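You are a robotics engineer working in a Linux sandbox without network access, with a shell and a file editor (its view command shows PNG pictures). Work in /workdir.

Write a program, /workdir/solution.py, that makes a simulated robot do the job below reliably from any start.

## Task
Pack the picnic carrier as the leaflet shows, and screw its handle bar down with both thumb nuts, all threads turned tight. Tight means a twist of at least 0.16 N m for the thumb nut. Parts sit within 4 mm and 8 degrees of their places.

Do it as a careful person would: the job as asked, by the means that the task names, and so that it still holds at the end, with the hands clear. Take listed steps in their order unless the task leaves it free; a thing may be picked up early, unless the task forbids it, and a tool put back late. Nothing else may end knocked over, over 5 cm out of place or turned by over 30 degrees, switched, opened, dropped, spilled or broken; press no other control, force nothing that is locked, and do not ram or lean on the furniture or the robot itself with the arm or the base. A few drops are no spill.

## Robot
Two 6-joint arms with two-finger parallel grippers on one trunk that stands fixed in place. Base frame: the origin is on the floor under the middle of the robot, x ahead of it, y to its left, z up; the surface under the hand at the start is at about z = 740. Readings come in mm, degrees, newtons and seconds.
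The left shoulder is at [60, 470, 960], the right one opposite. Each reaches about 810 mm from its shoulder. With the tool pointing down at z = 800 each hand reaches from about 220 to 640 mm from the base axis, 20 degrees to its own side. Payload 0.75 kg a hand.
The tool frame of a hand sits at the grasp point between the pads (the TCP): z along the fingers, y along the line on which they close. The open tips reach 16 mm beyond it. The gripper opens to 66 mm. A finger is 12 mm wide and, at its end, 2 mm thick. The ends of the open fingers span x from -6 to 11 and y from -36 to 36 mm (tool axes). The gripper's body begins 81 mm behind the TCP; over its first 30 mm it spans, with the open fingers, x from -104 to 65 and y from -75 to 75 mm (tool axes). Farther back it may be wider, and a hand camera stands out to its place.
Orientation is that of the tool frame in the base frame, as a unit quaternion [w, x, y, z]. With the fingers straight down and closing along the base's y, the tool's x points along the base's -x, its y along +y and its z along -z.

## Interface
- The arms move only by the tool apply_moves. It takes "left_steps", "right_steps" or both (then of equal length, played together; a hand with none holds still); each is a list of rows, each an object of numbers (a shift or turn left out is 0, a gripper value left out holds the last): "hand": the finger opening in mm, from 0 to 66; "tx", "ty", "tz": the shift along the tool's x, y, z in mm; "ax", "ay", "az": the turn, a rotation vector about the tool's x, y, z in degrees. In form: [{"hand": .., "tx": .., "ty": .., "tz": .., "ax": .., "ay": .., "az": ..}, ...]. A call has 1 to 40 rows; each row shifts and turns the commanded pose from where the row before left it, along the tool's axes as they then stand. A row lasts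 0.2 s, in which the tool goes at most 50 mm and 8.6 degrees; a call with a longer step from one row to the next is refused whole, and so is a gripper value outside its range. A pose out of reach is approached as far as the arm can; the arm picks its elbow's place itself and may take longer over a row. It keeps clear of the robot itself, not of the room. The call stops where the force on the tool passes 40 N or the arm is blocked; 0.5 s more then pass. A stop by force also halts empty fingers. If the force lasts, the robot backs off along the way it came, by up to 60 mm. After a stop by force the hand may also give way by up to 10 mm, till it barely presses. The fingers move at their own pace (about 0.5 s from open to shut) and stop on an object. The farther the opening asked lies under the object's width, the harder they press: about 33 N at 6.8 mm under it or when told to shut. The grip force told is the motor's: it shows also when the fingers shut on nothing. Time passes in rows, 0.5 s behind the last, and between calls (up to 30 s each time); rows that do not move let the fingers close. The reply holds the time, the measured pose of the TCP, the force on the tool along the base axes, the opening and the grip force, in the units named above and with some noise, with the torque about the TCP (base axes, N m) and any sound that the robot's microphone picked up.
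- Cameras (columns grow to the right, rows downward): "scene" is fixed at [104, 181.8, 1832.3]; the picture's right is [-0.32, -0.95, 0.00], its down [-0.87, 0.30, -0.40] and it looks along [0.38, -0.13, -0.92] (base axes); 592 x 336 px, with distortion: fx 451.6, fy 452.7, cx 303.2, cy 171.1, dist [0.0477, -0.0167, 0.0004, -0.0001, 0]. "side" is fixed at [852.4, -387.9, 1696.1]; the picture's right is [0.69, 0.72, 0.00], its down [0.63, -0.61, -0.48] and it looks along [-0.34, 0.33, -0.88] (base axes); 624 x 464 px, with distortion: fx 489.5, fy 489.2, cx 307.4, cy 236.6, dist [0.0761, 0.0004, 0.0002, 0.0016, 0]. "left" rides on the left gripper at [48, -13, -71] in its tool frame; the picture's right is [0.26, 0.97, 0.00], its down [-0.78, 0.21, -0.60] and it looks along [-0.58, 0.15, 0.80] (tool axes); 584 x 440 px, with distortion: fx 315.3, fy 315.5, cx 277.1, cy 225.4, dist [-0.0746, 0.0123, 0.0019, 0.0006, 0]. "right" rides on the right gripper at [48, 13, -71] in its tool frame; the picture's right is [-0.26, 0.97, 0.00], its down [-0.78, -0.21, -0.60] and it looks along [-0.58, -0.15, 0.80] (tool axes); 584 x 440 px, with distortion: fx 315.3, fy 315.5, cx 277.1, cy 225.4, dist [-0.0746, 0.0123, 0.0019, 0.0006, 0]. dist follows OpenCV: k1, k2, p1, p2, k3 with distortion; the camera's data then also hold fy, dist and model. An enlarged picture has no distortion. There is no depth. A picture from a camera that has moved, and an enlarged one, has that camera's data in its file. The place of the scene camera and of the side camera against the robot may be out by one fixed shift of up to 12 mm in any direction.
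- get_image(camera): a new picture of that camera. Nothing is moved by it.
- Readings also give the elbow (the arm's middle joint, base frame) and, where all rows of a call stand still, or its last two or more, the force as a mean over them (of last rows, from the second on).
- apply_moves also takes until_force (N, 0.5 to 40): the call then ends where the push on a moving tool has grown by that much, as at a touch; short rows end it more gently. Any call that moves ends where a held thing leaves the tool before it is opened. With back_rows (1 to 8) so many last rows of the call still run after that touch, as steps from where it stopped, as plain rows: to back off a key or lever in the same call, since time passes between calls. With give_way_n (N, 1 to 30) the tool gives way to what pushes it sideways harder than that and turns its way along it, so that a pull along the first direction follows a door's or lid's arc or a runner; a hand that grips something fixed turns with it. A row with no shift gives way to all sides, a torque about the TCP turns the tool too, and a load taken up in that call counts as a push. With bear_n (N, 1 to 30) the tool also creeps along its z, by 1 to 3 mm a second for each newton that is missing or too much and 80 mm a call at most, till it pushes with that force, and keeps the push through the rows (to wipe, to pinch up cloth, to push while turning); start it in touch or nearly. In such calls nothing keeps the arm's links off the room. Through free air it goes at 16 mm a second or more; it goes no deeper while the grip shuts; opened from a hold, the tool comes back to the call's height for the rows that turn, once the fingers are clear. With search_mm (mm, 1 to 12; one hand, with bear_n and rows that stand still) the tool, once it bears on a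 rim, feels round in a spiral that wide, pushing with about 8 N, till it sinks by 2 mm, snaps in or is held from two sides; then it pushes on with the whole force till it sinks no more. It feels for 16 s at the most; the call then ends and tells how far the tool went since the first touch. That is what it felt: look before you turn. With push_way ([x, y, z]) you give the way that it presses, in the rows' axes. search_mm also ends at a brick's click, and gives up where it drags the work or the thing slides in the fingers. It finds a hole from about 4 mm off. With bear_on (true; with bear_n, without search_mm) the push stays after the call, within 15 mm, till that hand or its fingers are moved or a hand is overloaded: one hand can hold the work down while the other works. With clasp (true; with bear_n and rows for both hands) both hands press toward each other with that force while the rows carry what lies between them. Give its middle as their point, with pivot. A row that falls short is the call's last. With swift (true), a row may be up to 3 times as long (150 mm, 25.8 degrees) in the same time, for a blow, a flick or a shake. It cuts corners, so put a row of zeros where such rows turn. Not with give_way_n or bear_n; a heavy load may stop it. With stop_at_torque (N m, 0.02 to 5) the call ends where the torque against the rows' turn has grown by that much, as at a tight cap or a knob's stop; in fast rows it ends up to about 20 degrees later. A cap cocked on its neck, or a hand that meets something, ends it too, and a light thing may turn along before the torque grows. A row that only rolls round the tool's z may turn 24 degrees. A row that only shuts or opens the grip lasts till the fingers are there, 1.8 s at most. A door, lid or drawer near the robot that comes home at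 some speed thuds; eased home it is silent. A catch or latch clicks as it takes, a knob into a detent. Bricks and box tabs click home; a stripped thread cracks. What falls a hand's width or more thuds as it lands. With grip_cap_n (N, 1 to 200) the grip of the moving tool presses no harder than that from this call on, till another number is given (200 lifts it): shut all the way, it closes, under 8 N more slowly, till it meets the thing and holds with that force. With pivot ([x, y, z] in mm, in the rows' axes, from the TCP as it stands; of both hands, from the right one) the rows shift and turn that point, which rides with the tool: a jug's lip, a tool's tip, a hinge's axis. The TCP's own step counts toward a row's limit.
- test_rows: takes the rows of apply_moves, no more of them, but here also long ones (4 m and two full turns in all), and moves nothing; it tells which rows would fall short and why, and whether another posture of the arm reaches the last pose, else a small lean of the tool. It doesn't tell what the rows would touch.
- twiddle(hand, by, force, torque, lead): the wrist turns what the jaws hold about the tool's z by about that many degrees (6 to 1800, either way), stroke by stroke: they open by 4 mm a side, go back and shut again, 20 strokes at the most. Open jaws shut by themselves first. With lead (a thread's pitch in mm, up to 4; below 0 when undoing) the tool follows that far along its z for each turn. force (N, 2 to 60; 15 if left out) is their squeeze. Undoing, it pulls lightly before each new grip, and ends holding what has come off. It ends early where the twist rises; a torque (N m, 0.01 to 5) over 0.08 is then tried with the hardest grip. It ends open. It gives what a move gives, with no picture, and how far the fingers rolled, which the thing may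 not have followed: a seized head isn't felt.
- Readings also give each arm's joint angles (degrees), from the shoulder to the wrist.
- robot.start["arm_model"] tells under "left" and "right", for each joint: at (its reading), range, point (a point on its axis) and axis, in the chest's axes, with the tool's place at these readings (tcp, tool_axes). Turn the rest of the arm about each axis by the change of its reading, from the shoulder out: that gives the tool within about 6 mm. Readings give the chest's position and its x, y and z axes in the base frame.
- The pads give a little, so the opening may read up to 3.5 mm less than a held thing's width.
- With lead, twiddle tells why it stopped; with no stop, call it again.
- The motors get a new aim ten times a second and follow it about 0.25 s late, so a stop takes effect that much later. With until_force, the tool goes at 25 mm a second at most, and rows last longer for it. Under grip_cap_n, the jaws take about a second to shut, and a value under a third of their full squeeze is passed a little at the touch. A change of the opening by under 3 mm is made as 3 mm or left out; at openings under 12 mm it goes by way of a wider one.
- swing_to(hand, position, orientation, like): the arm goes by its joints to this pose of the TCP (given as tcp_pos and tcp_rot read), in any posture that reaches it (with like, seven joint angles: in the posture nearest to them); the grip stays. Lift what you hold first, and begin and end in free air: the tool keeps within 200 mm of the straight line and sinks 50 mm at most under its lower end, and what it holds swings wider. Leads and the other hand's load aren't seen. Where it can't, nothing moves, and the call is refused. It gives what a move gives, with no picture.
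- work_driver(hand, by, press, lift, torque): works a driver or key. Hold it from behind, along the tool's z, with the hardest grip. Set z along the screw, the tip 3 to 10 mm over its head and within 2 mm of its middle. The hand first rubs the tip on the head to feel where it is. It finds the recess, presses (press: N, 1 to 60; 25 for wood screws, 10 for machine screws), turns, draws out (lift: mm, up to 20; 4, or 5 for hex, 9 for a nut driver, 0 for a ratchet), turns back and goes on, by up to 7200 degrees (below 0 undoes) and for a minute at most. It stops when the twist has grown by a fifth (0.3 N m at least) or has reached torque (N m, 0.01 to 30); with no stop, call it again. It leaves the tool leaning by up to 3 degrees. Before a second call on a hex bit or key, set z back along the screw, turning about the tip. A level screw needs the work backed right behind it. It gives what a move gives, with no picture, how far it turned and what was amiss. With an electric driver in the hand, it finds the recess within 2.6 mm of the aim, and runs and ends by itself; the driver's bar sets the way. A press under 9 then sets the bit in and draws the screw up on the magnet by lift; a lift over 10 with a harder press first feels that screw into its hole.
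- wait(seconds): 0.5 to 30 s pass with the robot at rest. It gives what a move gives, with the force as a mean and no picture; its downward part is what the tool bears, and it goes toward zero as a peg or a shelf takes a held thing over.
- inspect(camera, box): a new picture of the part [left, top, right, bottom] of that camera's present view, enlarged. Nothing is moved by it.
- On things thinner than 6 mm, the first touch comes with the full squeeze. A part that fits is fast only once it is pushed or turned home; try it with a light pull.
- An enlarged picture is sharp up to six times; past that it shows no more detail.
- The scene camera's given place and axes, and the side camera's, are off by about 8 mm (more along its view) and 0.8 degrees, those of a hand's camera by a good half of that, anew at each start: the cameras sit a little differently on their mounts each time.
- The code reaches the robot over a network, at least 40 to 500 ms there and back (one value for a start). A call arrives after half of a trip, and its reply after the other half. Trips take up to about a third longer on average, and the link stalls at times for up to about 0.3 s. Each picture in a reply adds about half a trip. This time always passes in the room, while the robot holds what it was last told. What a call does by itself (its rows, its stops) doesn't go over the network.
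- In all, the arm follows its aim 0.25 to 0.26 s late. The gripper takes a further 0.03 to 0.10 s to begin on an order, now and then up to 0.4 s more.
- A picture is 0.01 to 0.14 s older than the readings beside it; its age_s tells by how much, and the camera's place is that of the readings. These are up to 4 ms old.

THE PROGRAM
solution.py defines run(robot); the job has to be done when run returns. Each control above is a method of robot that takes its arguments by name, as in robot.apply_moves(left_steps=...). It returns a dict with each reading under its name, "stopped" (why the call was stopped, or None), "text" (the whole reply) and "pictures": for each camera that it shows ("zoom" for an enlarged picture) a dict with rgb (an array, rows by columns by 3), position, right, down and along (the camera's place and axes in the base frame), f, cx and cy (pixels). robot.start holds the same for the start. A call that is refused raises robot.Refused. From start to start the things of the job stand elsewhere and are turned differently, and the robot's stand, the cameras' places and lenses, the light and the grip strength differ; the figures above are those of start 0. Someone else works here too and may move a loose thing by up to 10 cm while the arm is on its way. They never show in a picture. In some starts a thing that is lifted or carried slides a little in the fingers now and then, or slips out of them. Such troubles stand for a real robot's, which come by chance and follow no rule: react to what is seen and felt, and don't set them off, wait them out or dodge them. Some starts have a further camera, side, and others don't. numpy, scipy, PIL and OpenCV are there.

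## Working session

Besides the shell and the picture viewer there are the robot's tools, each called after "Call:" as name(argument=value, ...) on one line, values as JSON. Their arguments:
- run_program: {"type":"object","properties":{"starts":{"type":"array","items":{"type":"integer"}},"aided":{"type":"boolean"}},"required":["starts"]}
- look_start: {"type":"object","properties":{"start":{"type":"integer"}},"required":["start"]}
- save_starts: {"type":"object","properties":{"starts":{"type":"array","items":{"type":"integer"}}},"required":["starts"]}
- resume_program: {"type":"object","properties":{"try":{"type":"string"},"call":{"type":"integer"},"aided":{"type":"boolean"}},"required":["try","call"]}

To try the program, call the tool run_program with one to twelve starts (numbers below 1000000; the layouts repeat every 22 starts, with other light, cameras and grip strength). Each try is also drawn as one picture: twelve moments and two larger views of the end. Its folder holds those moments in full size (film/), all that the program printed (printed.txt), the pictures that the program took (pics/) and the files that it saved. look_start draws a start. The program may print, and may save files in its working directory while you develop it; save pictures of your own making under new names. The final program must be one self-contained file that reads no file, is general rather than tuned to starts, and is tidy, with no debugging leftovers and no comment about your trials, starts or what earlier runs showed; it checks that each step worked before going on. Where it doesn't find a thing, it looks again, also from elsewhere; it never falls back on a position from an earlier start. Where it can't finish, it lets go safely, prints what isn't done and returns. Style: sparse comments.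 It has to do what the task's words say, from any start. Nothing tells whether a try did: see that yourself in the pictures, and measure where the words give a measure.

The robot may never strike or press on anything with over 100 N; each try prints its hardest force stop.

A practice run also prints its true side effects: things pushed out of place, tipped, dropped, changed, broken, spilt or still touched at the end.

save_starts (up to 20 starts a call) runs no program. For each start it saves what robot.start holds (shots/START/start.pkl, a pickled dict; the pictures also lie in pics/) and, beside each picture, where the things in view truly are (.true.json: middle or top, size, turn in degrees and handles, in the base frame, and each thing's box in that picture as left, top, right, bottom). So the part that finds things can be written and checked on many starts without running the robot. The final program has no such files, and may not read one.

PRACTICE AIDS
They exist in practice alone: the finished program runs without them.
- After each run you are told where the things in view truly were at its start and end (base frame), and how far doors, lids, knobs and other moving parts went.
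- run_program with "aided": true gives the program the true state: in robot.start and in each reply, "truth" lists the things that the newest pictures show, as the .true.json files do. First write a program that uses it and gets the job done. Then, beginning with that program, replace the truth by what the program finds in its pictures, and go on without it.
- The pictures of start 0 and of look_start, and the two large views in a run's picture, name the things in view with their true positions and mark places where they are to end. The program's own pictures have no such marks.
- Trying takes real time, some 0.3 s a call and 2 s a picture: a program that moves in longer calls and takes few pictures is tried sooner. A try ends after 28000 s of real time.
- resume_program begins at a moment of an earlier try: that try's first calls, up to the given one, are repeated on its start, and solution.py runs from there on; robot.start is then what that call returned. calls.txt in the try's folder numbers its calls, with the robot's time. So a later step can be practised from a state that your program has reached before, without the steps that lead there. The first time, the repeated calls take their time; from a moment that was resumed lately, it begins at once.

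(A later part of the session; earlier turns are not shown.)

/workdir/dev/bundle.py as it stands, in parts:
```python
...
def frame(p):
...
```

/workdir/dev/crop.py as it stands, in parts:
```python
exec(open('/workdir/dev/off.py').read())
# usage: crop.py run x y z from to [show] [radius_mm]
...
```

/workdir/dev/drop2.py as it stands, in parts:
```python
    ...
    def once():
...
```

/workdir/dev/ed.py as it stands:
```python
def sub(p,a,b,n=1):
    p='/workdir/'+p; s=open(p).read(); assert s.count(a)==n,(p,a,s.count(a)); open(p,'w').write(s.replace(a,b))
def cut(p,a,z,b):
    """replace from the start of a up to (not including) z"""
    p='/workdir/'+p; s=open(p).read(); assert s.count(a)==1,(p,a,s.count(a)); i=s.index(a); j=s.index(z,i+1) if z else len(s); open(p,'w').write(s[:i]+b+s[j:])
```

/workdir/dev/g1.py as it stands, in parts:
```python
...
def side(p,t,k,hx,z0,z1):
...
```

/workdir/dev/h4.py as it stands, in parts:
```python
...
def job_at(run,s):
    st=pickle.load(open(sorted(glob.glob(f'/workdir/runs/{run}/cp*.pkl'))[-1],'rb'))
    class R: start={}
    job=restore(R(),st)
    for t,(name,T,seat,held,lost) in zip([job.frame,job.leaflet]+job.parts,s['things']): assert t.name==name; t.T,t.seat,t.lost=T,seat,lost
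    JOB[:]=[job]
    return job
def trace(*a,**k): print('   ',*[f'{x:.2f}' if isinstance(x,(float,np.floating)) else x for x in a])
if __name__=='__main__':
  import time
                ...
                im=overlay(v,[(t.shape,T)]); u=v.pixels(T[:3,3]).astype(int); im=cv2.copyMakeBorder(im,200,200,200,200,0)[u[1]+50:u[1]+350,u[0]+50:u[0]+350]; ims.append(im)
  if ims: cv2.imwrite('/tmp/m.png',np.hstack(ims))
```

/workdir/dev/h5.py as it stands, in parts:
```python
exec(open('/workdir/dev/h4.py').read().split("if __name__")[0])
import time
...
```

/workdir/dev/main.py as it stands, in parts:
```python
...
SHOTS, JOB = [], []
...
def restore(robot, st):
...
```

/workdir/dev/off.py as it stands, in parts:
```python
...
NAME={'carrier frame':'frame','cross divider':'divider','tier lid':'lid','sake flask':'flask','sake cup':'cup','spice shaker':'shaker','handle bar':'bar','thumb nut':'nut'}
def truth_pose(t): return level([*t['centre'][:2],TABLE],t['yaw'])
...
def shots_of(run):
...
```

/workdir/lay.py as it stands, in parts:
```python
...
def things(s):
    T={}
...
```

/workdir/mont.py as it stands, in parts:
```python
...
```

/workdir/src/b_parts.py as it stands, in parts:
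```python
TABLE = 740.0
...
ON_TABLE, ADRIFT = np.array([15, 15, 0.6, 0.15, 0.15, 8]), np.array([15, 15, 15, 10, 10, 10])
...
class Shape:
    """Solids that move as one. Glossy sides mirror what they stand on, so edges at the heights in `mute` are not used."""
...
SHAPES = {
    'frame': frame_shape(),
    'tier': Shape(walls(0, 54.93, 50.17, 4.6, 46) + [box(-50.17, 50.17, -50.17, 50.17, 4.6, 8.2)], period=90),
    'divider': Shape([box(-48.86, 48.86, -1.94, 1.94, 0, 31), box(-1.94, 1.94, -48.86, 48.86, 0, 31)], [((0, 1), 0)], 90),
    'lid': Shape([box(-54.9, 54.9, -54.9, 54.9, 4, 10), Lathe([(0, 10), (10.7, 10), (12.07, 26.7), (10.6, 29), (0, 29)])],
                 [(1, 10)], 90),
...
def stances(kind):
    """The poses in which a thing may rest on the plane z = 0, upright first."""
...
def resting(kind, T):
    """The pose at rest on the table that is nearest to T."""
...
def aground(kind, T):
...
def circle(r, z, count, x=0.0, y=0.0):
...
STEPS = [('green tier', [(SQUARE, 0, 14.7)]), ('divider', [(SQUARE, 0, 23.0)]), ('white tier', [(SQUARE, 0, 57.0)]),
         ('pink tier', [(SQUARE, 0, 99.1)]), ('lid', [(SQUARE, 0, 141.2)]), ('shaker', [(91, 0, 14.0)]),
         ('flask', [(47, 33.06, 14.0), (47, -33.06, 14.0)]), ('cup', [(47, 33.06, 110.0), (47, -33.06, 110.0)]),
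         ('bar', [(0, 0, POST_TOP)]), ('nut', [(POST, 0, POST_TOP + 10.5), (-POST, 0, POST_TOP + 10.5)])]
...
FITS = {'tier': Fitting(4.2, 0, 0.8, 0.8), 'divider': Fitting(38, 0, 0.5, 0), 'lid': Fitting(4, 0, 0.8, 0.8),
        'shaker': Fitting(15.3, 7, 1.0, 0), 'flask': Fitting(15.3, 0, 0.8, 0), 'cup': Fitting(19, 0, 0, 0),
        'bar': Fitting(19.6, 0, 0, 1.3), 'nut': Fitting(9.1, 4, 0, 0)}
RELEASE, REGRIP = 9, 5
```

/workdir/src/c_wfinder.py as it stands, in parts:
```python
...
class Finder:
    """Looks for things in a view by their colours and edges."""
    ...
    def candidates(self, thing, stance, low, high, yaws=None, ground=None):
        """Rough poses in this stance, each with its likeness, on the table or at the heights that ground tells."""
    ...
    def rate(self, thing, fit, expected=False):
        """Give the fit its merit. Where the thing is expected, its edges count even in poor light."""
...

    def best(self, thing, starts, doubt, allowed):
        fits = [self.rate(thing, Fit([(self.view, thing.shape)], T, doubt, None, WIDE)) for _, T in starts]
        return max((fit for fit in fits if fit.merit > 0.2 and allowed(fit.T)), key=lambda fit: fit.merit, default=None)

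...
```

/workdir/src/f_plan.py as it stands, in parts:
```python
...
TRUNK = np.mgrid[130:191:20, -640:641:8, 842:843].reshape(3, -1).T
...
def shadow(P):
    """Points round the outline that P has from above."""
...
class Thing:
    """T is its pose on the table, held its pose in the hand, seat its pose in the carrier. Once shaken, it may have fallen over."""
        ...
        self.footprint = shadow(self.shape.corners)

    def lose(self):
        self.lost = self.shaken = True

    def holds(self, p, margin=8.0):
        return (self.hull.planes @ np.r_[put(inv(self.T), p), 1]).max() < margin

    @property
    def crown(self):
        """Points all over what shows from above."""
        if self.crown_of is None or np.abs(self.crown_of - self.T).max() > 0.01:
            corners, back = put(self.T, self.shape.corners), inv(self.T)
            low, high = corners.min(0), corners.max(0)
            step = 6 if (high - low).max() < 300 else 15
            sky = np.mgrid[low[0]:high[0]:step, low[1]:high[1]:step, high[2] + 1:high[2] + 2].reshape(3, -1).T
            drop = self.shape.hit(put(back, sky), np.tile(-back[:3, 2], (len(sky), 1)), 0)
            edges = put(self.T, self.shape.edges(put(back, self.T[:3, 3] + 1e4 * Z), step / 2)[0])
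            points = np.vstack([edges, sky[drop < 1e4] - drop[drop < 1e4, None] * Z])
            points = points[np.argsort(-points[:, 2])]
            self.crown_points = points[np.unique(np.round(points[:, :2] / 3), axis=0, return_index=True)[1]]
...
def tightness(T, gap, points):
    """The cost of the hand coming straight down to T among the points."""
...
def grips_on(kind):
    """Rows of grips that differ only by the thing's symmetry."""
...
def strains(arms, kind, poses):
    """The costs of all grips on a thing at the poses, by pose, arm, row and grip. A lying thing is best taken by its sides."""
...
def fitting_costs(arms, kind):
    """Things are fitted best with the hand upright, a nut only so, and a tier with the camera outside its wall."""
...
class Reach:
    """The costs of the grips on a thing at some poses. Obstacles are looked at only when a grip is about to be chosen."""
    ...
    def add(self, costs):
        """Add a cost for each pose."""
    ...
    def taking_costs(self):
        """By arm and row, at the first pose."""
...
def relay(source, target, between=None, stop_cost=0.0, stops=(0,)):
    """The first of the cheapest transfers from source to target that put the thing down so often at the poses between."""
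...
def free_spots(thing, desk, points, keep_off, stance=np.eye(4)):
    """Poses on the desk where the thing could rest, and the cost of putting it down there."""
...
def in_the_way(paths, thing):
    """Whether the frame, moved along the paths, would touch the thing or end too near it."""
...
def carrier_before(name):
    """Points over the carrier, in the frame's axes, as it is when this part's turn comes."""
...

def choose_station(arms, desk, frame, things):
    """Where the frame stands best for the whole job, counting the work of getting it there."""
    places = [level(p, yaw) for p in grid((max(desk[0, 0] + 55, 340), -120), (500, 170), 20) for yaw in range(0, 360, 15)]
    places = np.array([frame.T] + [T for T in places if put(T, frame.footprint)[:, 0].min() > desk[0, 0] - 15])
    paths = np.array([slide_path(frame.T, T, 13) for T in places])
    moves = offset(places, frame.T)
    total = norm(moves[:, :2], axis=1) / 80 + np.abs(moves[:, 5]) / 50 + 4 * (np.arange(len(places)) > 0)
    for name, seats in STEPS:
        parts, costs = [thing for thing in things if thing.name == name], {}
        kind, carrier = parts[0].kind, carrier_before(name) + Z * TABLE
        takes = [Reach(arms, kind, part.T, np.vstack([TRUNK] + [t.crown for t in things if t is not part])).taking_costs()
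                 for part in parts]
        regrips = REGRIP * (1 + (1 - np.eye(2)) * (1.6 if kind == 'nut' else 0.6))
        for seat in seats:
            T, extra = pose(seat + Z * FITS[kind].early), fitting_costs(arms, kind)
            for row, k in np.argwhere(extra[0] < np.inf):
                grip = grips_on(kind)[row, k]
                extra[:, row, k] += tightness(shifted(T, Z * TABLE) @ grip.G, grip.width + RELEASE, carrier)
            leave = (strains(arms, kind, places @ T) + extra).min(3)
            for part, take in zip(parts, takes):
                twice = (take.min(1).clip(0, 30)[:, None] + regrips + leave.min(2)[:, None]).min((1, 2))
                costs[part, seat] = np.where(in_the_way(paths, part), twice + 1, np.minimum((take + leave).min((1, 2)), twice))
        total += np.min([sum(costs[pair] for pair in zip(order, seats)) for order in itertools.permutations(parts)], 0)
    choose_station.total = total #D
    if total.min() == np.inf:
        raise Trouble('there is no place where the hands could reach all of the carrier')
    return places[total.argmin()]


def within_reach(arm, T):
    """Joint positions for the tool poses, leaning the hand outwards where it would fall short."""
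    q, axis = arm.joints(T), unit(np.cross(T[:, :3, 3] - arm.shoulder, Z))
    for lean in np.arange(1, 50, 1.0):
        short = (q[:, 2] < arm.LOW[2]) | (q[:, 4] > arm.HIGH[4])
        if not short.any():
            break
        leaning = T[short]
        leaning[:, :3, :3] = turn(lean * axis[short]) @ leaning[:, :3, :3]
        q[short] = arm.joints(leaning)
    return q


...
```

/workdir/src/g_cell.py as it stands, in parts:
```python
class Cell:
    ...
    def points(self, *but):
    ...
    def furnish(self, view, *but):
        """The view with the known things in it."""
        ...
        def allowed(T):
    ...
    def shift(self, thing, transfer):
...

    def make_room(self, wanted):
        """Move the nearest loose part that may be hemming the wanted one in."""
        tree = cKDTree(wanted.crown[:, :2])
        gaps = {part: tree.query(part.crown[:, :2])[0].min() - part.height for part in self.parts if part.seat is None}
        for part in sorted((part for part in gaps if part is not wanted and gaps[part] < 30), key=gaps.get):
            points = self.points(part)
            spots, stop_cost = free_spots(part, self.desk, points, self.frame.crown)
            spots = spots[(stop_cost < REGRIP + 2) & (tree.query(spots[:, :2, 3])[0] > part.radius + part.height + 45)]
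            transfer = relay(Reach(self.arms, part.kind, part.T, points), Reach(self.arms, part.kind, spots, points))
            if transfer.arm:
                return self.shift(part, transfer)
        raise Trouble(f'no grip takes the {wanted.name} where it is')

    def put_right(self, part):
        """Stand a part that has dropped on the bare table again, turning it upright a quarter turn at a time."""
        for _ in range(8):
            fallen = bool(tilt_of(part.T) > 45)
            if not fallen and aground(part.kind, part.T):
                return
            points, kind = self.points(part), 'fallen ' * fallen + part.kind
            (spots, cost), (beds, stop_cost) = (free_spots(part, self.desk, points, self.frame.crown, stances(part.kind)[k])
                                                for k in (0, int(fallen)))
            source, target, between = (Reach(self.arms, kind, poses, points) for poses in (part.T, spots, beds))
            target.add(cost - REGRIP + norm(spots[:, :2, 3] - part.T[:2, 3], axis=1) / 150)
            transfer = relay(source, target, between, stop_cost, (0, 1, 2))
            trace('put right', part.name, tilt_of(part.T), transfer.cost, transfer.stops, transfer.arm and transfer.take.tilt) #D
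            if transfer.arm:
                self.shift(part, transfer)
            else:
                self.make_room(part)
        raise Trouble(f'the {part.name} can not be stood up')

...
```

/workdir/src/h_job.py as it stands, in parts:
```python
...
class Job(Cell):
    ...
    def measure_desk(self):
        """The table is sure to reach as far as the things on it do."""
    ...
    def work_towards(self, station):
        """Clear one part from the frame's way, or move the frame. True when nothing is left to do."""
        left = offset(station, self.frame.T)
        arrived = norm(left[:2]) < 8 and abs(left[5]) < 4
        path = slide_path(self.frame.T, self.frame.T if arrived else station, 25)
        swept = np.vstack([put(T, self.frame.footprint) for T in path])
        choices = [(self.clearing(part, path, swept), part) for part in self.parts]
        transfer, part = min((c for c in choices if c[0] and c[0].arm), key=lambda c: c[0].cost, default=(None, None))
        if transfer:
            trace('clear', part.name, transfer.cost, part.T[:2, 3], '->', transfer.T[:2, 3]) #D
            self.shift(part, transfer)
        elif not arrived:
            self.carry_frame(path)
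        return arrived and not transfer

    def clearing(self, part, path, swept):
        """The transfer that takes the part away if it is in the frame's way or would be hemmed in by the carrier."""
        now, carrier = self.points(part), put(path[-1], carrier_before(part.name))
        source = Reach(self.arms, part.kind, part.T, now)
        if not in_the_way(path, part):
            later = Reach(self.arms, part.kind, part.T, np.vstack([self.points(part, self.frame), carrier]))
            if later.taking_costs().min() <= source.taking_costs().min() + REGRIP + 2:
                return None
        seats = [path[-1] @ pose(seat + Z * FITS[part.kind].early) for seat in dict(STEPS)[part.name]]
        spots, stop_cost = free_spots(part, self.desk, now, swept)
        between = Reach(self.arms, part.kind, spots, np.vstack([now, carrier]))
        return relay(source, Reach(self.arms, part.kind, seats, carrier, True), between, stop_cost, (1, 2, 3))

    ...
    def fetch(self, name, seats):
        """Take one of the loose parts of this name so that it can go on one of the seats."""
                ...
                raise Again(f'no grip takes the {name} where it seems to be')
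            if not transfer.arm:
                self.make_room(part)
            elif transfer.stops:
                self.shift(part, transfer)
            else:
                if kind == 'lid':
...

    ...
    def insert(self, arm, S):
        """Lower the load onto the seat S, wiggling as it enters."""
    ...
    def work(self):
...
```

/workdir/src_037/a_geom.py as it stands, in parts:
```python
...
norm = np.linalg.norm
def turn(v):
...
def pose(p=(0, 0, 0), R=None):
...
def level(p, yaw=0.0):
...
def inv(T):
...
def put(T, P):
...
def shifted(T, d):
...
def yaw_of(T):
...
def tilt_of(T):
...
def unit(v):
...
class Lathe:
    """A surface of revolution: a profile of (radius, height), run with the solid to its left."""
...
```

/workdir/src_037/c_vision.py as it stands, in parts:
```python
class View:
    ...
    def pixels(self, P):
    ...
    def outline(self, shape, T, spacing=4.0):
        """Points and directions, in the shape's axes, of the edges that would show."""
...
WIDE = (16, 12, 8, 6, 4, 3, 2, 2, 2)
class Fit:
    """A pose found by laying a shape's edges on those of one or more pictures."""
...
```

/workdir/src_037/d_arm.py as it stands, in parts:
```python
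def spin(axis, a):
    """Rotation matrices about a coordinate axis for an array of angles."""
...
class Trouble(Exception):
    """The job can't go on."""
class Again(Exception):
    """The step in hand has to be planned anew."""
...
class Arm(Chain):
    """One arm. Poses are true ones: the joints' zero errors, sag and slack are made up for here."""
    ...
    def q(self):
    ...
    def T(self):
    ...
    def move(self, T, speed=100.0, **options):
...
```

```bash
cd /workdir && cat > dev/n1.py <<'E'
exec(open('/workdir/dev/off.py').read())
def load(run,k=-1):
    st=pickle.load(open(sorted(glob.glob(f'/workdir/runs/{run}/cp*.pkl'))[k],'rb'))
    class R: start={}
    job=restore(R(),st); JOB[:]=[job]; return job
def trace(*a,**k): print('   ',*[f'{x:.2f}' if isinstance(x,(float,np.floating)) else x for x in a])
if __name__=='__main__':
    job=load('039_start26'); cup=[p for p in job.parts if p.name=='cup' and p.seat is None][0]; print(cup.T[:3,3], job.frame.T[:2,3], yaw_of(job.frame.T))
    for nm,pts in (('now',job.points(cup)),('none',TRUNK),('leaflet',np.vstack([TRUNK,job.leaflet.crown])),('carrier',np.vstack([TRUNK,put(job.frame.T,carrier_before('cup'))])),('station',np.vstack([TRUNK,put(level((360,-40,740),150),carrier_before('cup'))]))):
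        print(nm,Reach(job.arms,'cup',cup.T,pts).taking_costs())
    j0=load('039_start26',0); c0=[p for p in j0.parts if p.name=='cup' and p.T[0,3]>550][0]; print(c0.T[:3,3]); print(Reach(j0.arms,'cup',c0.T,j0.points(c0)).taking_costs())
    print(Reach(j0.arms,'cup',c0.T,np.vstack([j0.points(c0,j0.frame),put(level((360,-40,740),150),carrier_before('cup'))])).taking_costs())
E
timeout 300 python3 dev/n1.py
```

```text
[583.46 -19.64 740.  ] [359.6  -43.42] 149.41550534505598
now [[inf inf inf inf inf inf inf inf inf inf inf]
 [inf inf inf inf inf inf inf inf inf inf inf]]
none [[ inf  inf  inf  inf  inf  inf  inf  inf  inf  inf  inf]
 [ inf  inf  inf  inf  inf  inf  inf 5.44 5.06  inf  inf]]
leaflet [[ inf  inf  inf  inf  inf  inf  inf  inf  inf  inf  inf]
 [ inf  inf  inf  inf  inf  inf  inf 5.44 5.06  inf  inf]]
carrier [[inf inf inf inf inf inf inf inf inf inf inf]
 [inf inf inf inf inf inf inf inf inf inf inf]]
station [[inf inf inf inf inf inf inf inf inf inf inf]
 [inf inf inf inf inf inf inf inf inf inf inf]]
[583.46 -19.64 740.  ]
[[inf inf inf inf inf inf inf inf inf inf inf]
 [inf inf inf inf inf inf inf inf inf inf inf]]
[[inf inf inf inf inf inf inf inf inf inf inf]
 [inf inf inf inf inf inf inf inf inf inf inf]]
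```

```bash
cd /workdir && cat dev/dry.py dev/dry2.py; ls shots | tr '\n' ' '; sed -n 1,17p src/e_calib.py
```

```text
exec(open('/workdir/dev/off.py').read())
import lay
checkpoint=lambda *a:None
class Dry(Job):
    def take(s,arm,t,g): arm.load=t; t.grip=g; t.held=inv(g.G); s.out.append(f'{t.name[:5]}:{arm.side[0]}{g.tilt}({strain(arm,t.T@g.G):.0f}+{tightness(t.T@g.G,g.opening,s.points(t)):.0f})')
    def put_down(s,arm,T,g): arm.load.T=T; arm.load=None; s.out[-1]+='v'
    def calibrate(s,n): pass
    def carry_frame(s,path): s.frame.T=path[-1]; s.out.append(f'FRAME{path[-1][:2,3].round()}{yaw_of(path[-1]):.0f}')
    def pack(s,name,seats):
        arm,seat,g=s.fetch(name,seats); t=arm.load; T=s.frame.T@pose(seat); T2=shifted(T,FITS[t.kind].early*Z)@g.G
        s.out[-1]+=f'>({strain(arm,T2):.0f}+{tightness(T2,g.width+RELEASE,s.points(t)):.0f})'; t.seat=pose(seat); t.T=T; arm.load=None; return seat
    def tighten(s,n): pass
    def travel(s,*a): pass
    def see_carrier(s,*a): pass
    def park_both(s): pass
    def recover(s): pass
trace=lambda *a,**k:None
Arm.look=lambda s:None
for n in map(int,sys.argv[1:]):
    st=pickle.load(open(f'/workdir/shots/{n}/start.pkl','rb')); j=Dry(type('R',(),{'start':st})); j.out=[]; t0=time.time()
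    for t in lay.things(n):
        if t['name']=='leaflet': continue
        x=next(x for x in [j.frame]+j.parts if x.name==NAME.get(t['name'],t['name']) and x.lost); x.T=truth_pose(t); x.lost=False
    j.measure_desk(); j.desk[1,0]=800
    try: j.run()
    except Trouble as e: j.out.append('TROUBLE '+str(e))
    print(n,f'{time.time()-t0:.0f}s',len(j.out),*j.out,flush=True)
exec(open('/workdir/dev/dry.py').read().split('for n in map')[0])
for n in map(int,sys.argv[1:]):
    st=pickle.load(open(f'/workdir/shots/{n}/start.pkl','rb')); rng=np.random.default_rng(n)
    for name,k in (('flask',1),('shaker',1),('cup',1),('cup',2),('nut',1),('nut',2)):
      for rep in range(3):
        j=Dry(type('R',(),{'start':st})); j.out=[]; t0=time.time()
        for t in lay.things(n):
            if t['name']=='leaflet': continue
            x=next(x for x in [j.frame]+j.parts if x.name==NAME.get(t['name'],t['name']) and x.lost); x.T=truth_pose(t); x.lost=False
        j.measure_desk(); j.desk[1,0]=800
        for p in j.parts:
            if p.kind in ('tier','lid','divider'): p.seat=pose(dict(STEPS)[p.name][0]); p.T=j.frame.T@p.seat
        part=next(p for p in j.parts if p.name==name); pts=j.points(part); S=stances(name)[k]
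        while 1:
            T=level((rng.uniform(290,660),rng.uniform(-400,100),TABLE),rng.uniform(0,360))@S
            if cKDTree(pts[:,:2]).query(put(T,part.hull.corners)[:,:2])[0].min()>5 and not any(o.holds(T[:3,3]) for o in j.things(part)): break
        part.T=T
        try: j.stand_up(part)
        except Trouble as e: j.out.append('TROUBLE '+str(e))
        print(n,name,k,T[:2,3].round(),f'{np.degrees(np.arctan2(T[1,2],T[0,2])):.0f} {time.time()-t0:.0f}s',*j.out,flush=True)
0 1 10 11 12 13 14 15 16 17 18 19 2 22 23 24 25 26 27 28 29 3 30 31 32 33 34 35 36 37 38 39 4 40 41 5 6 7 8 9 

MOUNT_DOUBT = np.array([4, 4, 4, 0.45, 0.45, 0.45])
ARM_DOUBT = np.array([1.5, 1.5, 1.5, 3, 3, 3, 2, 2, 1, 0.3, 0.3, 0.1])


def looking(arm, eyes, target, spot=(0, -0.3, 1)):
    """Tool poses whose camera stands at one of the eyes and has the target at spot, a direction in the picture's axes."""
    rolls = spin(2, np.arange(0, 360, 20.0)) @ spin(1, 180.0)
    eyes, R = np.repeat(eyes, len(rolls), 0), np.tile(rolls, (len(eyes), 1, 1))
    have, want = R @ unit(arm.eye[:3, :3] @ spot), unit(target - eyes)
    T = np.tile(np.eye(4), (len(R), 1, 1))
    T[:, :3, :3] = turn(unit(np.cross(have, want)) * np.degrees(np.arccos((have * want).sum(1, keepdims=True).clip(-1, 1)))) @ R
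    T[:, :3, 3] = eyes - T[:, :3, :3] @ arm.eye[:3, 3]
    return T
```

```bash
cd /workdir && python3 - <<'E'
import sys; sys.path.insert(0,'dev')
from ed import *
p='src/f_plan.py'
sub(p,'''    choose_station.total = total #D
    if total.min() == np.inf:
        raise Trouble('there is no place where the hands could reach all of the carrier')
    return places[total.argmin()]
''','''            if min(take.min(), 20) == 20 > taking_costs(arms, part, []).min():
                hemmed.add(part)
        total += np.min([sum(costs[pair] for pair in zip(order, seats)) for order in itertools.permutations(parts)], 0)
''') if False else None
cut(p,'''    for name, seats in STEPS:
        parts, costs = [thing''','''def within_reach''','''    takes = {thing: taking_costs(arms, thing, [frame] + things) for thing in things if thing.name in dict(STEPS)}
    for name, seats in STEPS:
        parts, costs = [thing for thing in things if thing.name == name], {}
        kind, carrier = parts[0].kind, carrier_before(name) + Z * TABLE
        regrips = REGRIP * (1 + (1 - np.eye(2)) * (1.6 if kind == 'nut' else 0.6))
        for seat in seats:
            T, extra = pose(seat + Z * FITS[kind].early), fitting_costs(arms, kind)
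            for row, k in np.argwhere(extra[0] < np.inf):
                grip = grips_on(kind)[row, k]
                extra[:, row, k] += tightness(shifted(T, Z * TABLE) @ grip.G, grip.width + RELEASE, carrier)
            leave = (strains(arms, kind, places @ T) + extra).min(3)
            for part in parts:
                take = takes[part] if takes[part].min() < np.inf else taking_costs(arms, part, []) + REGRIP
                twice = (take.min(1).clip(0, 40)[:, None] + regrips + leave.min(2)[:, None]).min((1, 2))
                costs[part, seat] = np.where(in_the_way(paths, part), twice + 1, np.minimum((take + leave).min((1, 2)), twice))
        total += np.min([sum(costs[pair] for pair in zip(order, seats)) for order in itertools.permutations(parts)], 0)
    choose_station.total = total #D
    if total.min() == np.inf:
        raise Trouble('there is no place where the hands could reach all of the carrier')
    hemmed = [part for part in takes if takes[part].min() == np.inf > taking_costs(arms, part, []).min()]
    best = places[np.argsort(total)[:min(200, (total < np.inf).sum())]]
    return next((T for T in best if all(taking_costs(arms, part, [Thing('frame', T)]).min() < np.inf for part in hemmed)), best[0])


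''')
sub(p,'''def choose_station(''','''def taking_costs(arms, part, things):
    return Reach(arms, part.kind, part.T, np.vstack([TRUNK] + [thing.crown for thing in things if thing is not part])).taking_costs()


def choose_station(''')
E
cat > dev/sim.py <<'E'
exec(open('/workdir/dev/off.py').read())
import lay
checkpoint=lambda *a:None
trace=lambda *a,**k:None
Arm.look=lambda s:None
def clear_of(j,part,T,gap):
    P=put(T,shadow(put(pose(R=T[:3,:3]),part.hull.corners))@T[:3,:3])[:,:2]
    return cKDTree(j.points(part)[:,:2]).query(P)[0].min()>gap and not any(o.holds(np.r_[T[:2,3],TABLE+5],0) for o in j.things(part)) and P[:,0].min()>205
class Dry(Job):
    def take(s,arm,t,g):
        if s.moves and s.rng.random()<s.moves and t is not s.frame:
            for _ in range(100):
                a=s.rng.uniform(0,6.3); T=shifted(t.T,s.rng.uniform(55,95)*np.array([np.cos(a),np.sin(a),0]))
                if aground(t.kind,t.T) and clear_of(s,t,T,15) and min(norm(T[:3,3]+15*Z-b.shoulder) for b in s.arms)<735:
                    t.T=T; s.moves=0; s.out.append(f'MOVED {t.name} {T[:2,3].round()}'); raise Again('moved')
        arm.load=t; t.grip=g; t.held=inv(g.G); s.out.append(f'{t.name[:5]}:{arm.side[0]}{g.tilt:.0f}'); s.count+=1
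    def slip(s,arm,goal):
        t=arm.load
        if s.slips and s.rng.random()<s.slips:
            S=stances(t.kind); S=S[0] if s.rng.random()<0.4 else S[s.rng.integers(len(S))]; p=t.T[:3,3]+s.rng.uniform(0.15,1)*(goal-t.T)[:3,3]
            for k in range(400):
                T=level((*(p[:2]+s.rng.normal(0,10+k/3+25*(S[2,2]<.5),2)),TABLE),s.rng.uniform(0,360))@S
                if clear_of(s,t,T,1): break
            t.T=T; t.shaken=True; arm.load=None; s.slips*=0.5; s.out.append(f'SLIP {t.name} {T[:2,3].round()} tilt {tilt_of(T):.0f} {np.degrees(np.arctan2(T[1,2],T[0,2])):.0f}'); raise Again('slip')
    def put_down(s,arm,T,g): s.slip(arm,T); arm.load.T=resting(arm.load.kind,T); arm.load=None; s.out[-1]+='v'
    def calibrate(s,n): s.calibration.sights=[1]
    def search(s,w):
        for t in w: t.lost=t.T is None
    def carry_frame(s,path): s.frame.T=path[-1]; s.out.append(f'FRAME{path[-1][:2,3].round()}{yaw_of(path[-1]):.0f}')
    def pack(s,name,seats):
        arm,seat,g=s.fetch(name,seats); t=arm.load; T=s.frame.T@pose(seat); s.slip(arm,T)
        t.seat=pose(seat); t.T=T; arm.load=None; return t,seat
    def tighten(s,n): pass
    def travel(s,*a): pass
    def see_carrier(s,*a): pass
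    def park_both(s): pass
    def clear_hand(s,a): pass
def dry(n,seed,moves,slips):
    st=pickle.load(open(f'/workdir/shots/{n}/start.pkl','rb')); j=Dry(type('R',(),{'start':st,'Refused':KeyError})); j.out=[]; t0=time.time()
    j.rng=np.random.default_rng(seed*100+n); j.moves,j.slips,j.count=moves,slips,0; e=j.rng.normal(0,4,3)*[1,1,0]*bool(seed)
    for t in lay.things(n):
        if t['name']=='leaflet': continue
        x=next(x for x in [j.frame]+j.parts if x.name==NAME.get(t['name'],t['name']) and x.lost); x.T=shifted(truth_pose(t),e); x.lost=False
    j.leaflet.T=level((max(t.T[0,3]+t.radius for t in j.parts if t.kind!='bar')+130,0,TABLE),0); j.leaflet.lost=False
    j.measure_desk(); j.calibrate(0); j.prepare=lambda:None; ok='ok'
    try: j.work()
    except Trouble as e: ok='TROUBLE '+str(e)
    return j,ok,time.time()-t0
if __name__=='__main__':
    seeds,moves,slips=eval(sys.argv[1]),float(sys.argv[2]),float(sys.argv[3])
    for seed in seeds:
        for n in eval(sys.argv[4]):
            j,ok,t=dry(n,seed,moves,slips)
            print(n,seed,f'{t:.0f}s',j.count,ok,*[o for o in j.out if o[:4] in ('SLIP','MOVE','FRAM') or len(sys.argv)>5],flush=True)
E
(timeout 550 python3 dev/sim.py [0] 0 0 'range(0,10)' > /tmp/s0.txt 2>&1 &  timeout 550 python3 dev/sim.py [0] 0 0 '[26,*range(10,20)]' > /tmp/s1.txt 2>&1; wait); cat /tmp/s0.txt /tmp/s1.txt
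```

```text
0 0 24s 19 ok FRAME[360.   0.]-90
1 0 23s 17 ok FRAME[340.   0.]90
2 0 31s 17 ok FRAME[ 360. -100.]-75
3 0 17s 14 ok FRAME[395.  20.]-105
4 0 26s 16 ok FRAME[360. -40.]150
5 0 23s 17 ok FRAME[360.   0.]-75
6 0 31s 19 ok FRAME[360.   0.]-75
7 0 23s 18 ok FRAME[355.   0.]-90
8 0 25s 18 ok FRAME[340. -20.]-90
9 0 23s 19 ok FRAME[386. -20.]-90
26 0 25s 16 ok FRAME[360. -40.]150
10 0 22s 17 ok FRAME[360.   0.]-75
11 0 24s 18 ok FRAME[340.  20.]-90
12 0 27s 19 ok FRAME[340.  60.]-90
13 0 26s 17 ok FRAME[400.  20.]-135
14 0 25s 17 ok FRAME[400. -40.]-75
15 0 17s 15 ok FRAME[340.  40.]-90
16 0 27s 18 ok FRAME[340.   0.]-75
17 0 25s 18 ok FRAME[360.   0.]-90
18 0 24s 19 ok FRAME[340. -20.]90
19 0 24s 17 ok FRAME[ 380. -100.]-15
```

```bash
cd /workdir && python3 - <<'E'
import sys; sys.path.insert(0,'dev')
from ed import *
sub('dev/sim.py',"    for t in lay.things(n):\n","    for a in j.arms: a.zero=j.rng.normal(0,1,6)*[1,.5,.5,2.5,2.5,1]*bool(seed)\n    for t in lay.things(n):\n")
E
cat > dev/n2.py <<'E'
exec(open('/workdir/dev/n1.py').read().split("if __name__")[0])
j=load('039_start26',0); T=choose_station(j.arms,j.desk,j.frame,j.things(j.frame)); print(T[:2,3],yaw_of(T))
E
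python3 dev/n2.py; (timeout 3000 python3 dev/sim.py 'range(1,4)' 0.08 0.08 'range(0,10)' > /tmp/s0.txt 2>&1 &  timeout 3000 python3 dev/sim.py 'range(1,4)' 0.08 0.08 'range(10,20)' > /tmp/s1.txt 2>&1; wait) > /dev/null 2>&1 &
sleep 1
```

```text
[360. -40.] 150.0
```

```bash
cd /workdir && python3 - <<'E'
import sys; sys.path.insert(0,'dev')
from ed import *
p='src/h_job.py'
cut(p,'''        choices = [(self.clearing(part, path, swept), part)''','''        seats = [path[-1] @ pose''','''        choices = [(self.clearing(part, path, swept), part) for part in self.parts if self.hinders(part, path)]
        transfer, part = min(choices, key=lambda choice: choice[0].cost, default=(None, None))
        if transfer and transfer.arm:
            trace('clear', part.name, transfer.cost, part.T[:2, 3], '->', transfer.T[:2, 3]) #D
            self.shift(part, transfer)
        elif not any(self.make_room(part) for _, part in choices if arrived or in_the_way(path, part)):
            if arrived:
                return True
            self.carry_frame(path)

    def hinders(self, part, path):
        """Whether the part is in the frame's way or would be hemmed in by the carrier."""
        later = Reach(self.arms, part.kind, part.T, np.vstack([TRUNK, put(path[-1], carrier_before(part.name))]))
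        return in_the_way(path, part) or later.taking_costs().min() > taking_costs(self.arms, part, []).min() + REGRIP

    def clearing(self, part, path, swept):
        """The transfer that takes the part to a spot from which it can go on its seat later."""
        now, carrier = self.points(part), put(path[-1], carrier_before(part.name))
        source = Reach(self.arms, part.kind, part.T, now)
''')
sub(p,'''            if not transfer.arm:
                self.make_room(part)
            elif transfer.stops:
                self.shift(part, transfer)
''','''            if not transfer.arm or transfer.stops:
                self.advance(part, transfer)
''')
p='src/g_cell.py'
cut(p,'''    def make_room(self, wanted):''','''    def put_right(''','''    def make_room(self, wanted):
        """Move a loose part that hems the wanted one in, or else the nearest that may. False if there is none to move."""
        tree, gaps = cKDTree(wanted.crown[:, :2]), {}
        for part in (part for part in self.parts if part.seat is None and part is not wanted):
            frees = taking_costs(self.arms, wanted, self.things(part)).min() < np.inf
            gaps[part] = tree.query(part.crown[:, :2])[0].min() - part.height - 100 * frees
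        for part in sorted((part for part in gaps if gaps[part] < 30), key=gaps.get):
            points = self.points(part)
            spots, stop_cost = free_spots(part, self.desk, points, self.frame.crown)
            spots = spots[(stop_cost < REGRIP + 2) & (tree.query(spots[:, :2, 3])[0] > part.radius + part.height + 90)]
            transfer = relay(Reach(self.arms, part.kind, part.T, points), Reach(self.arms, part.kind, spots, points))
            if transfer.arm:
                self.shift(part, transfer)
                return True
        return False

    def advance(self, part, transfer):
        if transfer.arm:
            self.shift(part, transfer)
        elif not self.make_room(part):
            raise Trouble(f'no grip takes the {part.name} where it is')

''')
sub(p,'''            if transfer.arm:
                self.shift(part, transfer)
            else:
                self.make_room(part)
        raise Trouble(f'the {part.name} can not be stood up')''','''            self.advance(part, transfer)
        raise Trouble(f'the {part.name} can not be stood up')''')
p='src/f_plan.py'
sub(p,'''    return Reach(arms, part.kind, part.T, np.vstack([TRUNK] + [thing.crown for thing in things if thing is not part])).taking_costs()
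''','''    points = np.vstack([TRUNK] + [thing.crown for thing in things if thing is not part])
    return Reach(arms, part.state, part.T, points).taking_costs()
''')
sub(p,'''    def holds(self, p, margin=8.0):''','''    @property
    def state(self):
        return 'fallen ' + self.kind if tilt_of(self.T) > 45 else self.kind

    def holds(self, p, margin=8.0):''')
E
sed -n '/def work_towards/,/def carry_frame/p' src/h_job.py; cat /tmp/s0.txt /tmp/s1.txt
```

```text
    def work_towards(self, station):
        """Clear one part from the frame's way, or move the frame. True when nothing is left to do."""
        left = offset(station, self.frame.T)
        arrived = norm(left[:2]) < 8 and abs(left[5]) < 4
        path = slide_path(self.frame.T, self.frame.T if arrived else station, 25)
        swept = np.vstack([put(T, self.frame.footprint) for T in path])
        choices = [(self.clearing(part, path, swept), part) for part in self.parts if self.hinders(part, path)]
        transfer, part = min(choices, key=lambda choice: choice[0].cost, default=(None, None))
        if transfer and transfer.arm:
            trace('clear', part.name, transfer.cost, part.T[:2, 3], '->', transfer.T[:2, 3]) #D
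            self.shift(part, transfer)
        elif not any(self.make_room(part) for _, part in choices if arrived or in_the_way(path, part)):
            if arrived:
                return True
            self.carry_frame(path)

    def hinders(self, part, path):
        """Whether the part is in the frame's way or would be hemmed in by the carrier."""
        later = Reach(self.arms, part.kind, part.T, np.vstack([TRUNK, put(path[-1], carrier_before(part.name))]))
        return in_the_way(path, part) or later.taking_costs().min() > taking_costs(self.arms, part, []).min() + REGRIP

    def clearing(self, part, path, swept):
        """The transfer that takes the part to a spot from which it can go on its seat later."""
        now, carrier = self.points(part), put(path[-1], carrier_before(part.name))
        source = Reach(self.arms, part.kind, part.T, now)
        seats = [path[-1] @ pose(seat + Z * FITS[part.kind].early) for seat in dict(STEPS)[part.name]]
        spots, stop_cost = free_spots(part, self.desk, now, swept)
        between = Reach(self.arms, part.kind, spots, np.vstack([now, carrier]))
        return relay(source, Reach(self.arms, part.kind, seats, carrier, True), between, stop_cost, (1, 2, 3))

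    def carry_frame(self, path):
0 1 23s 18 ok FRAME[340.  20.]-90 SLIP flask [ 463. -214.] tilt 0 0
10 1 23s 18 ok FRAME[360.   0.]-75 SLIP flask [ 300. -159.] tilt 0 0
```

```bash
cd /workdir && python3 - <<'E'
import sys; sys.path.insert(0,'dev')
from ed import *
p='src/c_wfinder.py'
cut(p,'''    def best(self, thing, starts''',None,'''    def fits(self, thing, starts, doubt):
        fits = [self.rate(thing, Fit([(self.view, thing.shape)], T, doubt, None, WIDE)) for _, T in starts]
        return sorted(fits, key=lambda fit: -fit.merit)

    def find(self, thing, low, high, doubt, yaws=None, allowed=lambda T: True):
        """The best fit of the thing resting on the table, or None."""
        starts = [start for S in stances(thing.kind)[:3 if thing.shaken else 1] for start in self.candidates(thing, S, low, high, yaws)]
        return next((fit for fit in self.fits(thing, starts, doubt) if fit.merit > 0.2 and allowed(fit.T)), None)

    def adrift(self, thing, low, high, ground):
        """Fits of the thing lying anyhow, on others or leaning on them, the best first."""
        starts = []
        for S in stances(thing.kind):
            ways = range(0, 360, 60) if abs(S[2, 2]) > 0.5 else (90, 270)
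            middle = pose(Z * thing.height / 2)
            S = shifted(S, -put(S, middle[:3, 3]) * [1, 1, 0])
            leans = [S] + [S @ middle @ pose(R=turn(22 * spin(2, float(way)) @ X)) @ inv(middle) for way in ways]
            starts += sorted((start for lean in leans for start in self.candidates(thing, lean, low, high, None, ground)),
                             key=lambda start: -start[0])[:16]
        return self.fits(thing, starts, ADRIFT)


def consensus(finders, thing, start):
    """The merit and the pose of a fit in several views at once. Each view is allowed its own small error."""
    T = Fit([(finder.view, thing.shape) for finder in finders], start, ADRIFT, None, WIDE).T
    fits = [finder.rate(thing, Fit([(finder.view, thing.shape)], T, np.full(6, 0.5), None, WIDE[4:])) for finder in finders]
    consensus.fits = fits #D
    return sum(fit.merit for fit in fits) / max(sum(min(fit.shown / 0.6, 1) for fit in fits), 2), T
''')
E
cat > dev/n3.py <<'E'
exec(open('/workdir/dev/h4.py').read().split("if __name__")[0])
def case(run,ns,name):
    S=[s for s in shots_of(run) if s['n'] in ns and s['show'] in('search','spot')]; job=job_at(run,S[0])
    t=next(p for p in job.parts if p.name==name and (p.lost or sum(q.name==name for q in job.parts)==1)); t.lose()
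    F=[]
    for s in S:
        v=s['get'](); v.bodies=[b for b in v.bodies if b[0] not in SHAPES.values()]; F.append(Finder(job.furnish(v,t)))
    return job,t,F
def study(job,t,F,p,r=60):
    starts=[]; p=np.array(p,float)
    for f in F:
        fits=f.adrift(t,p-r,p+r,functools.partial(job.ground,t))[:4]
        starts+=[shifted(x.T,k*unit(x.T[:3,3]-f.view.T[:3,3])) for x in fits for k in (-15,0,15)]
    out=[]
    for s in starts: m,T=consensus(F,t,s); out.append((m,T,[f'{x.score:.2f}/{x.merit:.2f}' for x in consensus.fits]))
    return sorted(out,key=lambda o:-o[0])
def tiles(F,t,T,rad=45):
    ims=[]; p=put(T,Z*t.height/2)
    for f in F:
        v=f.view; u=v.pixels(p); k=130/(rad*v.f[0]/norm(p-v.T[:3,3]))
        im=cv2.warpAffine(v.rgb[...,::-1].clip(0,255).astype(np.uint8),np.c_[k*np.eye(2),130-k*u],(260,260),flags=cv2.INTER_CUBIC)
        for w in v.pixels(put(T,v.outline(t.shape,T)[0])): cv2.circle(im,tuple((((w-u)*k+130)*16).astype(int)),12,(255,255,0),-1,cv2.LINE_AA,4)
        ims.append(im)
    return np.hstack((ims+[ims[0]*0]*4)[:4])
if __name__=='__main__':
    rows=[]
    for run,ns,name,ps in [('039_start27',(93,95,97,100),'cup',[(320,-203,750),(411,-71,780)]),('039_start33',(77,85,96,107),'cup',[(390,72,750),(362,289,750)])]:
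        job,t,F=case(run,ns,name)
        for p in ps:
            t0=time.time(); out=study(job,t,F,p); print(run,p,f'{time.time()-t0:.0f}s'); last=None
            for m,T,d in out[:12]:
                if last is None or norm(T-last)>1: print('  ',f'{m:.2f}',T[:3,3],f'{tilt_of(T):.0f}',d)
                last=T
            if p is ps[0]: rows.append(tiles(F,t,out[0][1],35))
    cv2.imwrite('/tmp/m.png',np.vstack(rows))
E
timeout 500 python3 dev/n3.py
```

```text
039_start27 (320, -203, 750) 25s
   0.24 [ 320.38 -204.02  766.64] 170 ['0.53/0.26', '0.62/0.29', '0.32/0.15', '0.44/0.26']
   0.24 [ 320.97 -204.06  768.47] 179 ['0.58/0.22', '0.56/0.22', '0.54/0.24', '0.55/0.26']
   0.23 [ 320.38 -204.02  766.64] 170 ['0.53/0.26', '0.62/0.28', '0.31/0.14', '0.43/0.25']
   0.23 [ 321.25 -204.21  768.58] 177 ['0.55/0.21', '0.52/0.20', '0.53/0.25', '0.56/0.26']
   0.22 [ 321.14 -203.98  769.66] 172 ['0.56/0.25', '0.56/0.24', '0.36/0.20', '0.42/0.21']
   0.21 [ 320.23 -201.59  769.19] 166 ['0.46/0.23', '0.40/0.20', '0.42/0.21', '0.38/0.21']
   0.21 [ 320.53 -202.71  764.61] 169 ['0.52/0.26', '0.59/0.29', '0.31/0.13', '0.27/0.15']
   0.21 [ 320.62 -204.17  765.93] 165 ['0.53/0.26', '0.58/0.24', '0.31/0.13', '0.42/0.21']
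   0.21 [ 319.82 -202.79  767.26] 165 ['0.40/0.21', '0.45/0.26', '0.45/0.22', '0.35/0.14']
   0.19 [ 320.95 -203.48  763.76] 161 ['0.49/0.26', '0.61/0.26', '0.29/0.11', '0.33/0.15']
   0.19 [ 321.12 -201.26  764.03] 167 ['0.45/0.22', '0.50/0.25', '0.29/0.14', '0.29/0.14']
039_start27 (411, -71, 780) 19s
   0.13 [402.75 -70.26 756.01] 83 ['0.24/0.17', '0.30/0.21', '0.14/0.01', '0.00/0.00']
   0.10 [398.24 -66.53 779.12] 71 ['0.35/0.14', '0.30/0.17', '0.24/0.00', '0.00/0.00']
   0.10 [397.65 -79.46 772.68] 78 ['0.24/0.12', '0.32/0.17', '0.15/0.00', '0.00/0.00']
   0.10 [401.96 -53.91 743.9 ] 79 ['0.38/0.13', '0.31/0.10', '0.18/0.05', '0.00/0.00']
   0.09 [397.44 -64.65 757.99] 71 ['0.28/0.12', '0.31/0.14', '0.18/0.01', '0.00/0.00']
   0.08 [443.19 -94.12 783.99] 122 ['0.33/0.16', '0.20/0.11', '0.11/0.01', '0.19/0.04']
   0.08 [ 490.5  -121.73  755.37] 79 ['0.13/0.02', '0.20/0.02', '0.34/0.08', '0.45/0.13']
   0.08 [387.32 -76.46 783.83] 70 ['0.28/0.11', '0.29/0.12', '0.21/0.02', '0.00/0.00']
   0.08 [ 490.33 -126.43  761.24] 99 ['0.17/0.05', '0.21/0.05', '0.19/0.03', '0.35/0.13']
   0.08 [397.32 -83.69 778.56] 76 ['0.22/0.10', '0.23/0.12', '0.18/0.01', '0.00/0.00']
   0.08 [ 444.74 -101.26  791.85] 104 ['0.25/0.12', '0.26/0.14', '0.14/0.00', '0.26/0.04']
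   0.07 [ 441.28 -103.21  796.76] 121 ['0.32/0.15', '0.25/0.11', '0.09/0.00', '0.22/0.04']
039_start33 (390, 72, 750) 32s
   0.28 [385.24  76.6  770.35] 155 ['0.64/0.35', '0.43/0.25', '0.62/0.29', '0.57/0.23']
039_start33 (362, 289, 750) 8s
   0.07 [354.78 307.8  754.04] 1 ['0.28/0.14', '0.00/0.00', '0.00/0.00', '0.00/0.00']
   0.07 [368.06 336.11 772.56] 80 ['0.26/0.14', '0.00/0.00', '0.00/0.00', '0.00/0.00']
   0.07 [351.06 298.8  765.27] 2 ['0.27/0.14', '0.00/0.00', '0.00/0.00', '0.00/0.00']
   0.07 [364.94 328.85 785.07] 81 ['0.27/0.14', '0.00/0.00', '0.00/0.00', '0.00/0.00']
   0.07 [347.58 289.7  776.6 ] 2 ['0.26/0.13', '0.00/0.00', '0.00/0.00', '0.00/0.00']
   0.06 [361.06 320.29 796.72] 81 ['0.26/0.13', '0.00/0.00', '0.00/0.00', '0.00/0.00']
   0.06 [345.98 329.06 784.8 ] 77 ['0.22/0.12', '0.00/0.00', '0.00/0.00', '0.00/0.00']
   0.06 [366.44 318.84 795.37] 157 ['0.22/0.12', '0.00/0.00', '0.00/0.00', '0.00/0.00']
   0.06 [341.75 320.21 795.85] 77 ['0.22/0.12', '0.00/0.00', '0.00/0.00', '0.00/0.00']
   0.06 [349.73 337.86 774.01] 78 ['0.21/0.12', '0.00/0.00', '0.00/0.00', '0.00/0.00']
   0.06 [363.67 308.79 807.1 ] 158 ['0.23/0.12', '0.00/0.00', '0.00/0.00', '0.00/0.00']
   0.05 [370.6  327.12 784.54] 158 ['0.22/0.10', '0.00/0.00', '0.00/0.00', '0.00/0.00']
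```

View /tmp/m.png

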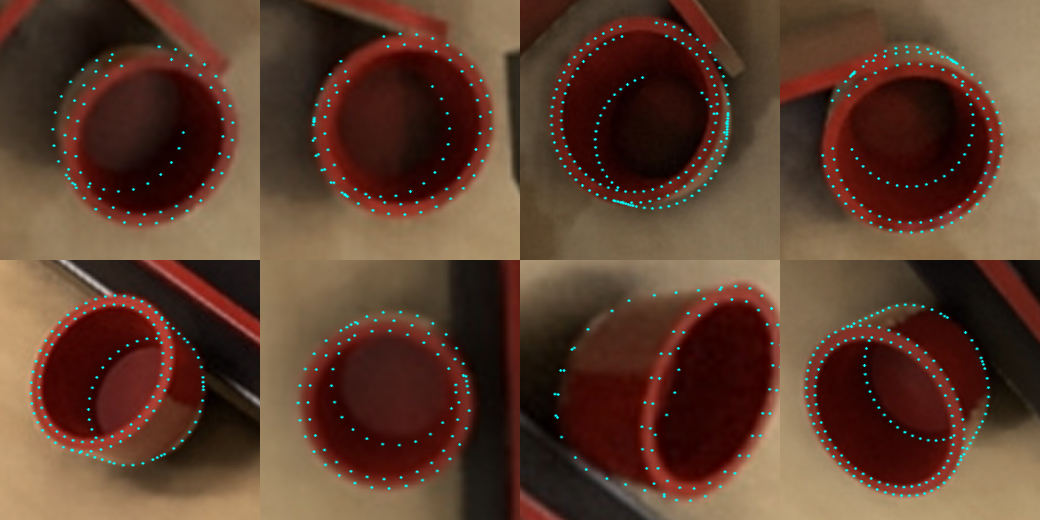

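```bash
cd /workdir && cat > dev/n4.py <<'E'
exec(open('/workdir/dev/n3.py').read().split("if __name__")[0])
C=[case('039_start27',(93,95,97,100),'cup')+(level((321,-204,769))@pose(R=turn(Y*180)),)]
c=case('039_start33',(77,85,96,107),'cup'); C.append(c+(study(*c,(390,72,750),25)[0][1],))
res=[]
for ri in (17.5,18,18.5):
  for rb in (12.5,13.5,14.5):
    for zb in (19,21,23):
        sh=Shape([Lathe([(0, zb), (rb, zb), (ri, 0), (21.54, 0), (19.05, 19.8), (16, 25), (12, 26), (12, 29), (0, 29)])]); sc=[]
        for job,t,F,T in C:
            t.shape=sh; m,T2=consensus(F,t,T); sc.append(np.mean([x.score for x in consensus.fits]))
        res.append((np.mean(sc),ri,rb,zb,sc,sh))
res.sort(key=lambda r:-r[0])
for r in res[:8]: print(np.array(r[:4]),np.array(r[4]))
rows=[]
for job,t,F,T in C:
    t.shape=res[0][5]; m,T2=consensus(F,t,T); rows.append(tiles(F,t,T2,35)); print(m,T2[:3,3],tilt_of(T2))
cv2.imwrite('/tmp/m.png',np.vstack(rows))
E
timeout 500 python3 dev/n4.py; cat /tmp/s0.txt /tmp/s1.txt | grep -c ok;  cat /tmp/s0.txt /tmp/s1.txt | grep -v " ok"
```

```text
15
3 1 18s 13 TROUBLE no grip takes the nut where it is FRAME[399.  20.]-105 MOVED divider [ 625. -308.] SLIP white tier [444. 256.] tilt 0 0
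14 1 32s 18 TROUBLE no grip takes the nut where it is FRAME[380. -20.]-75 MOVED lid [431. 275.] SLIP cup [ 530. -257.] tilt 97 12Traceback (most recent call last):
  File "/workdir/dev/n4.py", line 1, in <module>
    exec(open('/workdir/dev/n3.py').read().split("if __name__")[0])
    ~~~~^^^^^^^^^^^^^^^^^^^^^^^^^^^^^^^^^^^^^^^^^^^^^^^^^^^^^^^^^^^
  File "<string>", line 1
    exec(open('/workdir/dev/h4.py').read().split("
                                                 ^
SyntaxError: unterminated string literal (detected at line 1)
```

View /tmp/m.png

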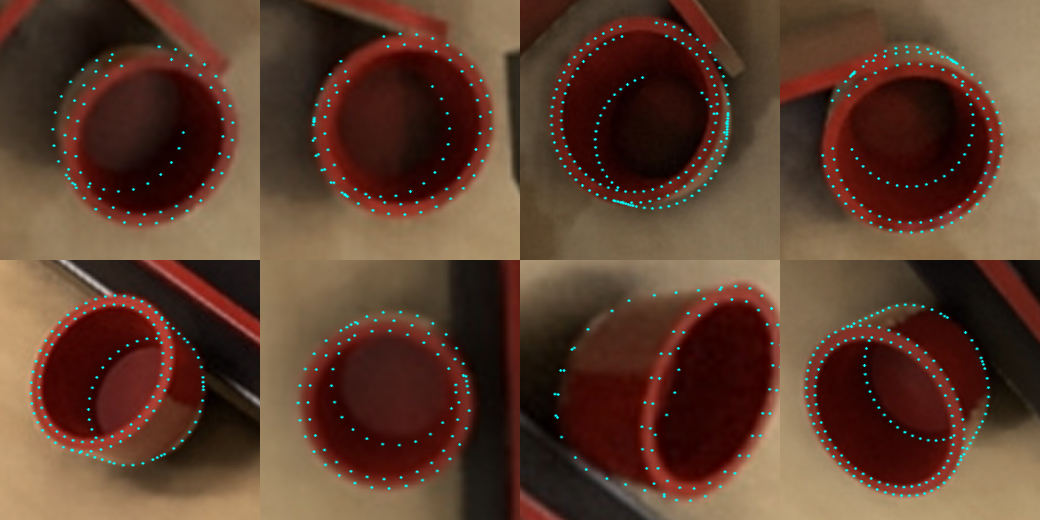

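```bash
cd /workdir && sed -i 's/\.split("if __name__")\[0\]/.rsplit("\\nif __name__",1)[0]/' dev/n2.py dev/n3.py dev/n4.py && timeout 550 python3 dev/n4.py
```

```text
[ 0.71 18.5  13.5  19.  ] [0.72 0.71]
[ 0.71 18.5  14.5  21.  ] [0.71 0.7 ]
[ 0.7 18.5 13.5 21. ] [0.72 0.68]
[ 0.7 18.5 14.5 23. ] [0.71 0.68]
[ 0.7 18.5 13.5 23. ] [0.72 0.68]
[ 0.69 18.5  12.5  23.  ] [0.71 0.67]
[ 0.68 18.5  12.5  19.  ] [0.69 0.67]
[ 0.68 18.5  12.5  21.  ] [0.7  0.67]
0.30356997 [ 320.96 -203.98  768.59] 179.14735138611167
0.3515053 [385.22  76.6  770.6 ] 155.30774847012444
```

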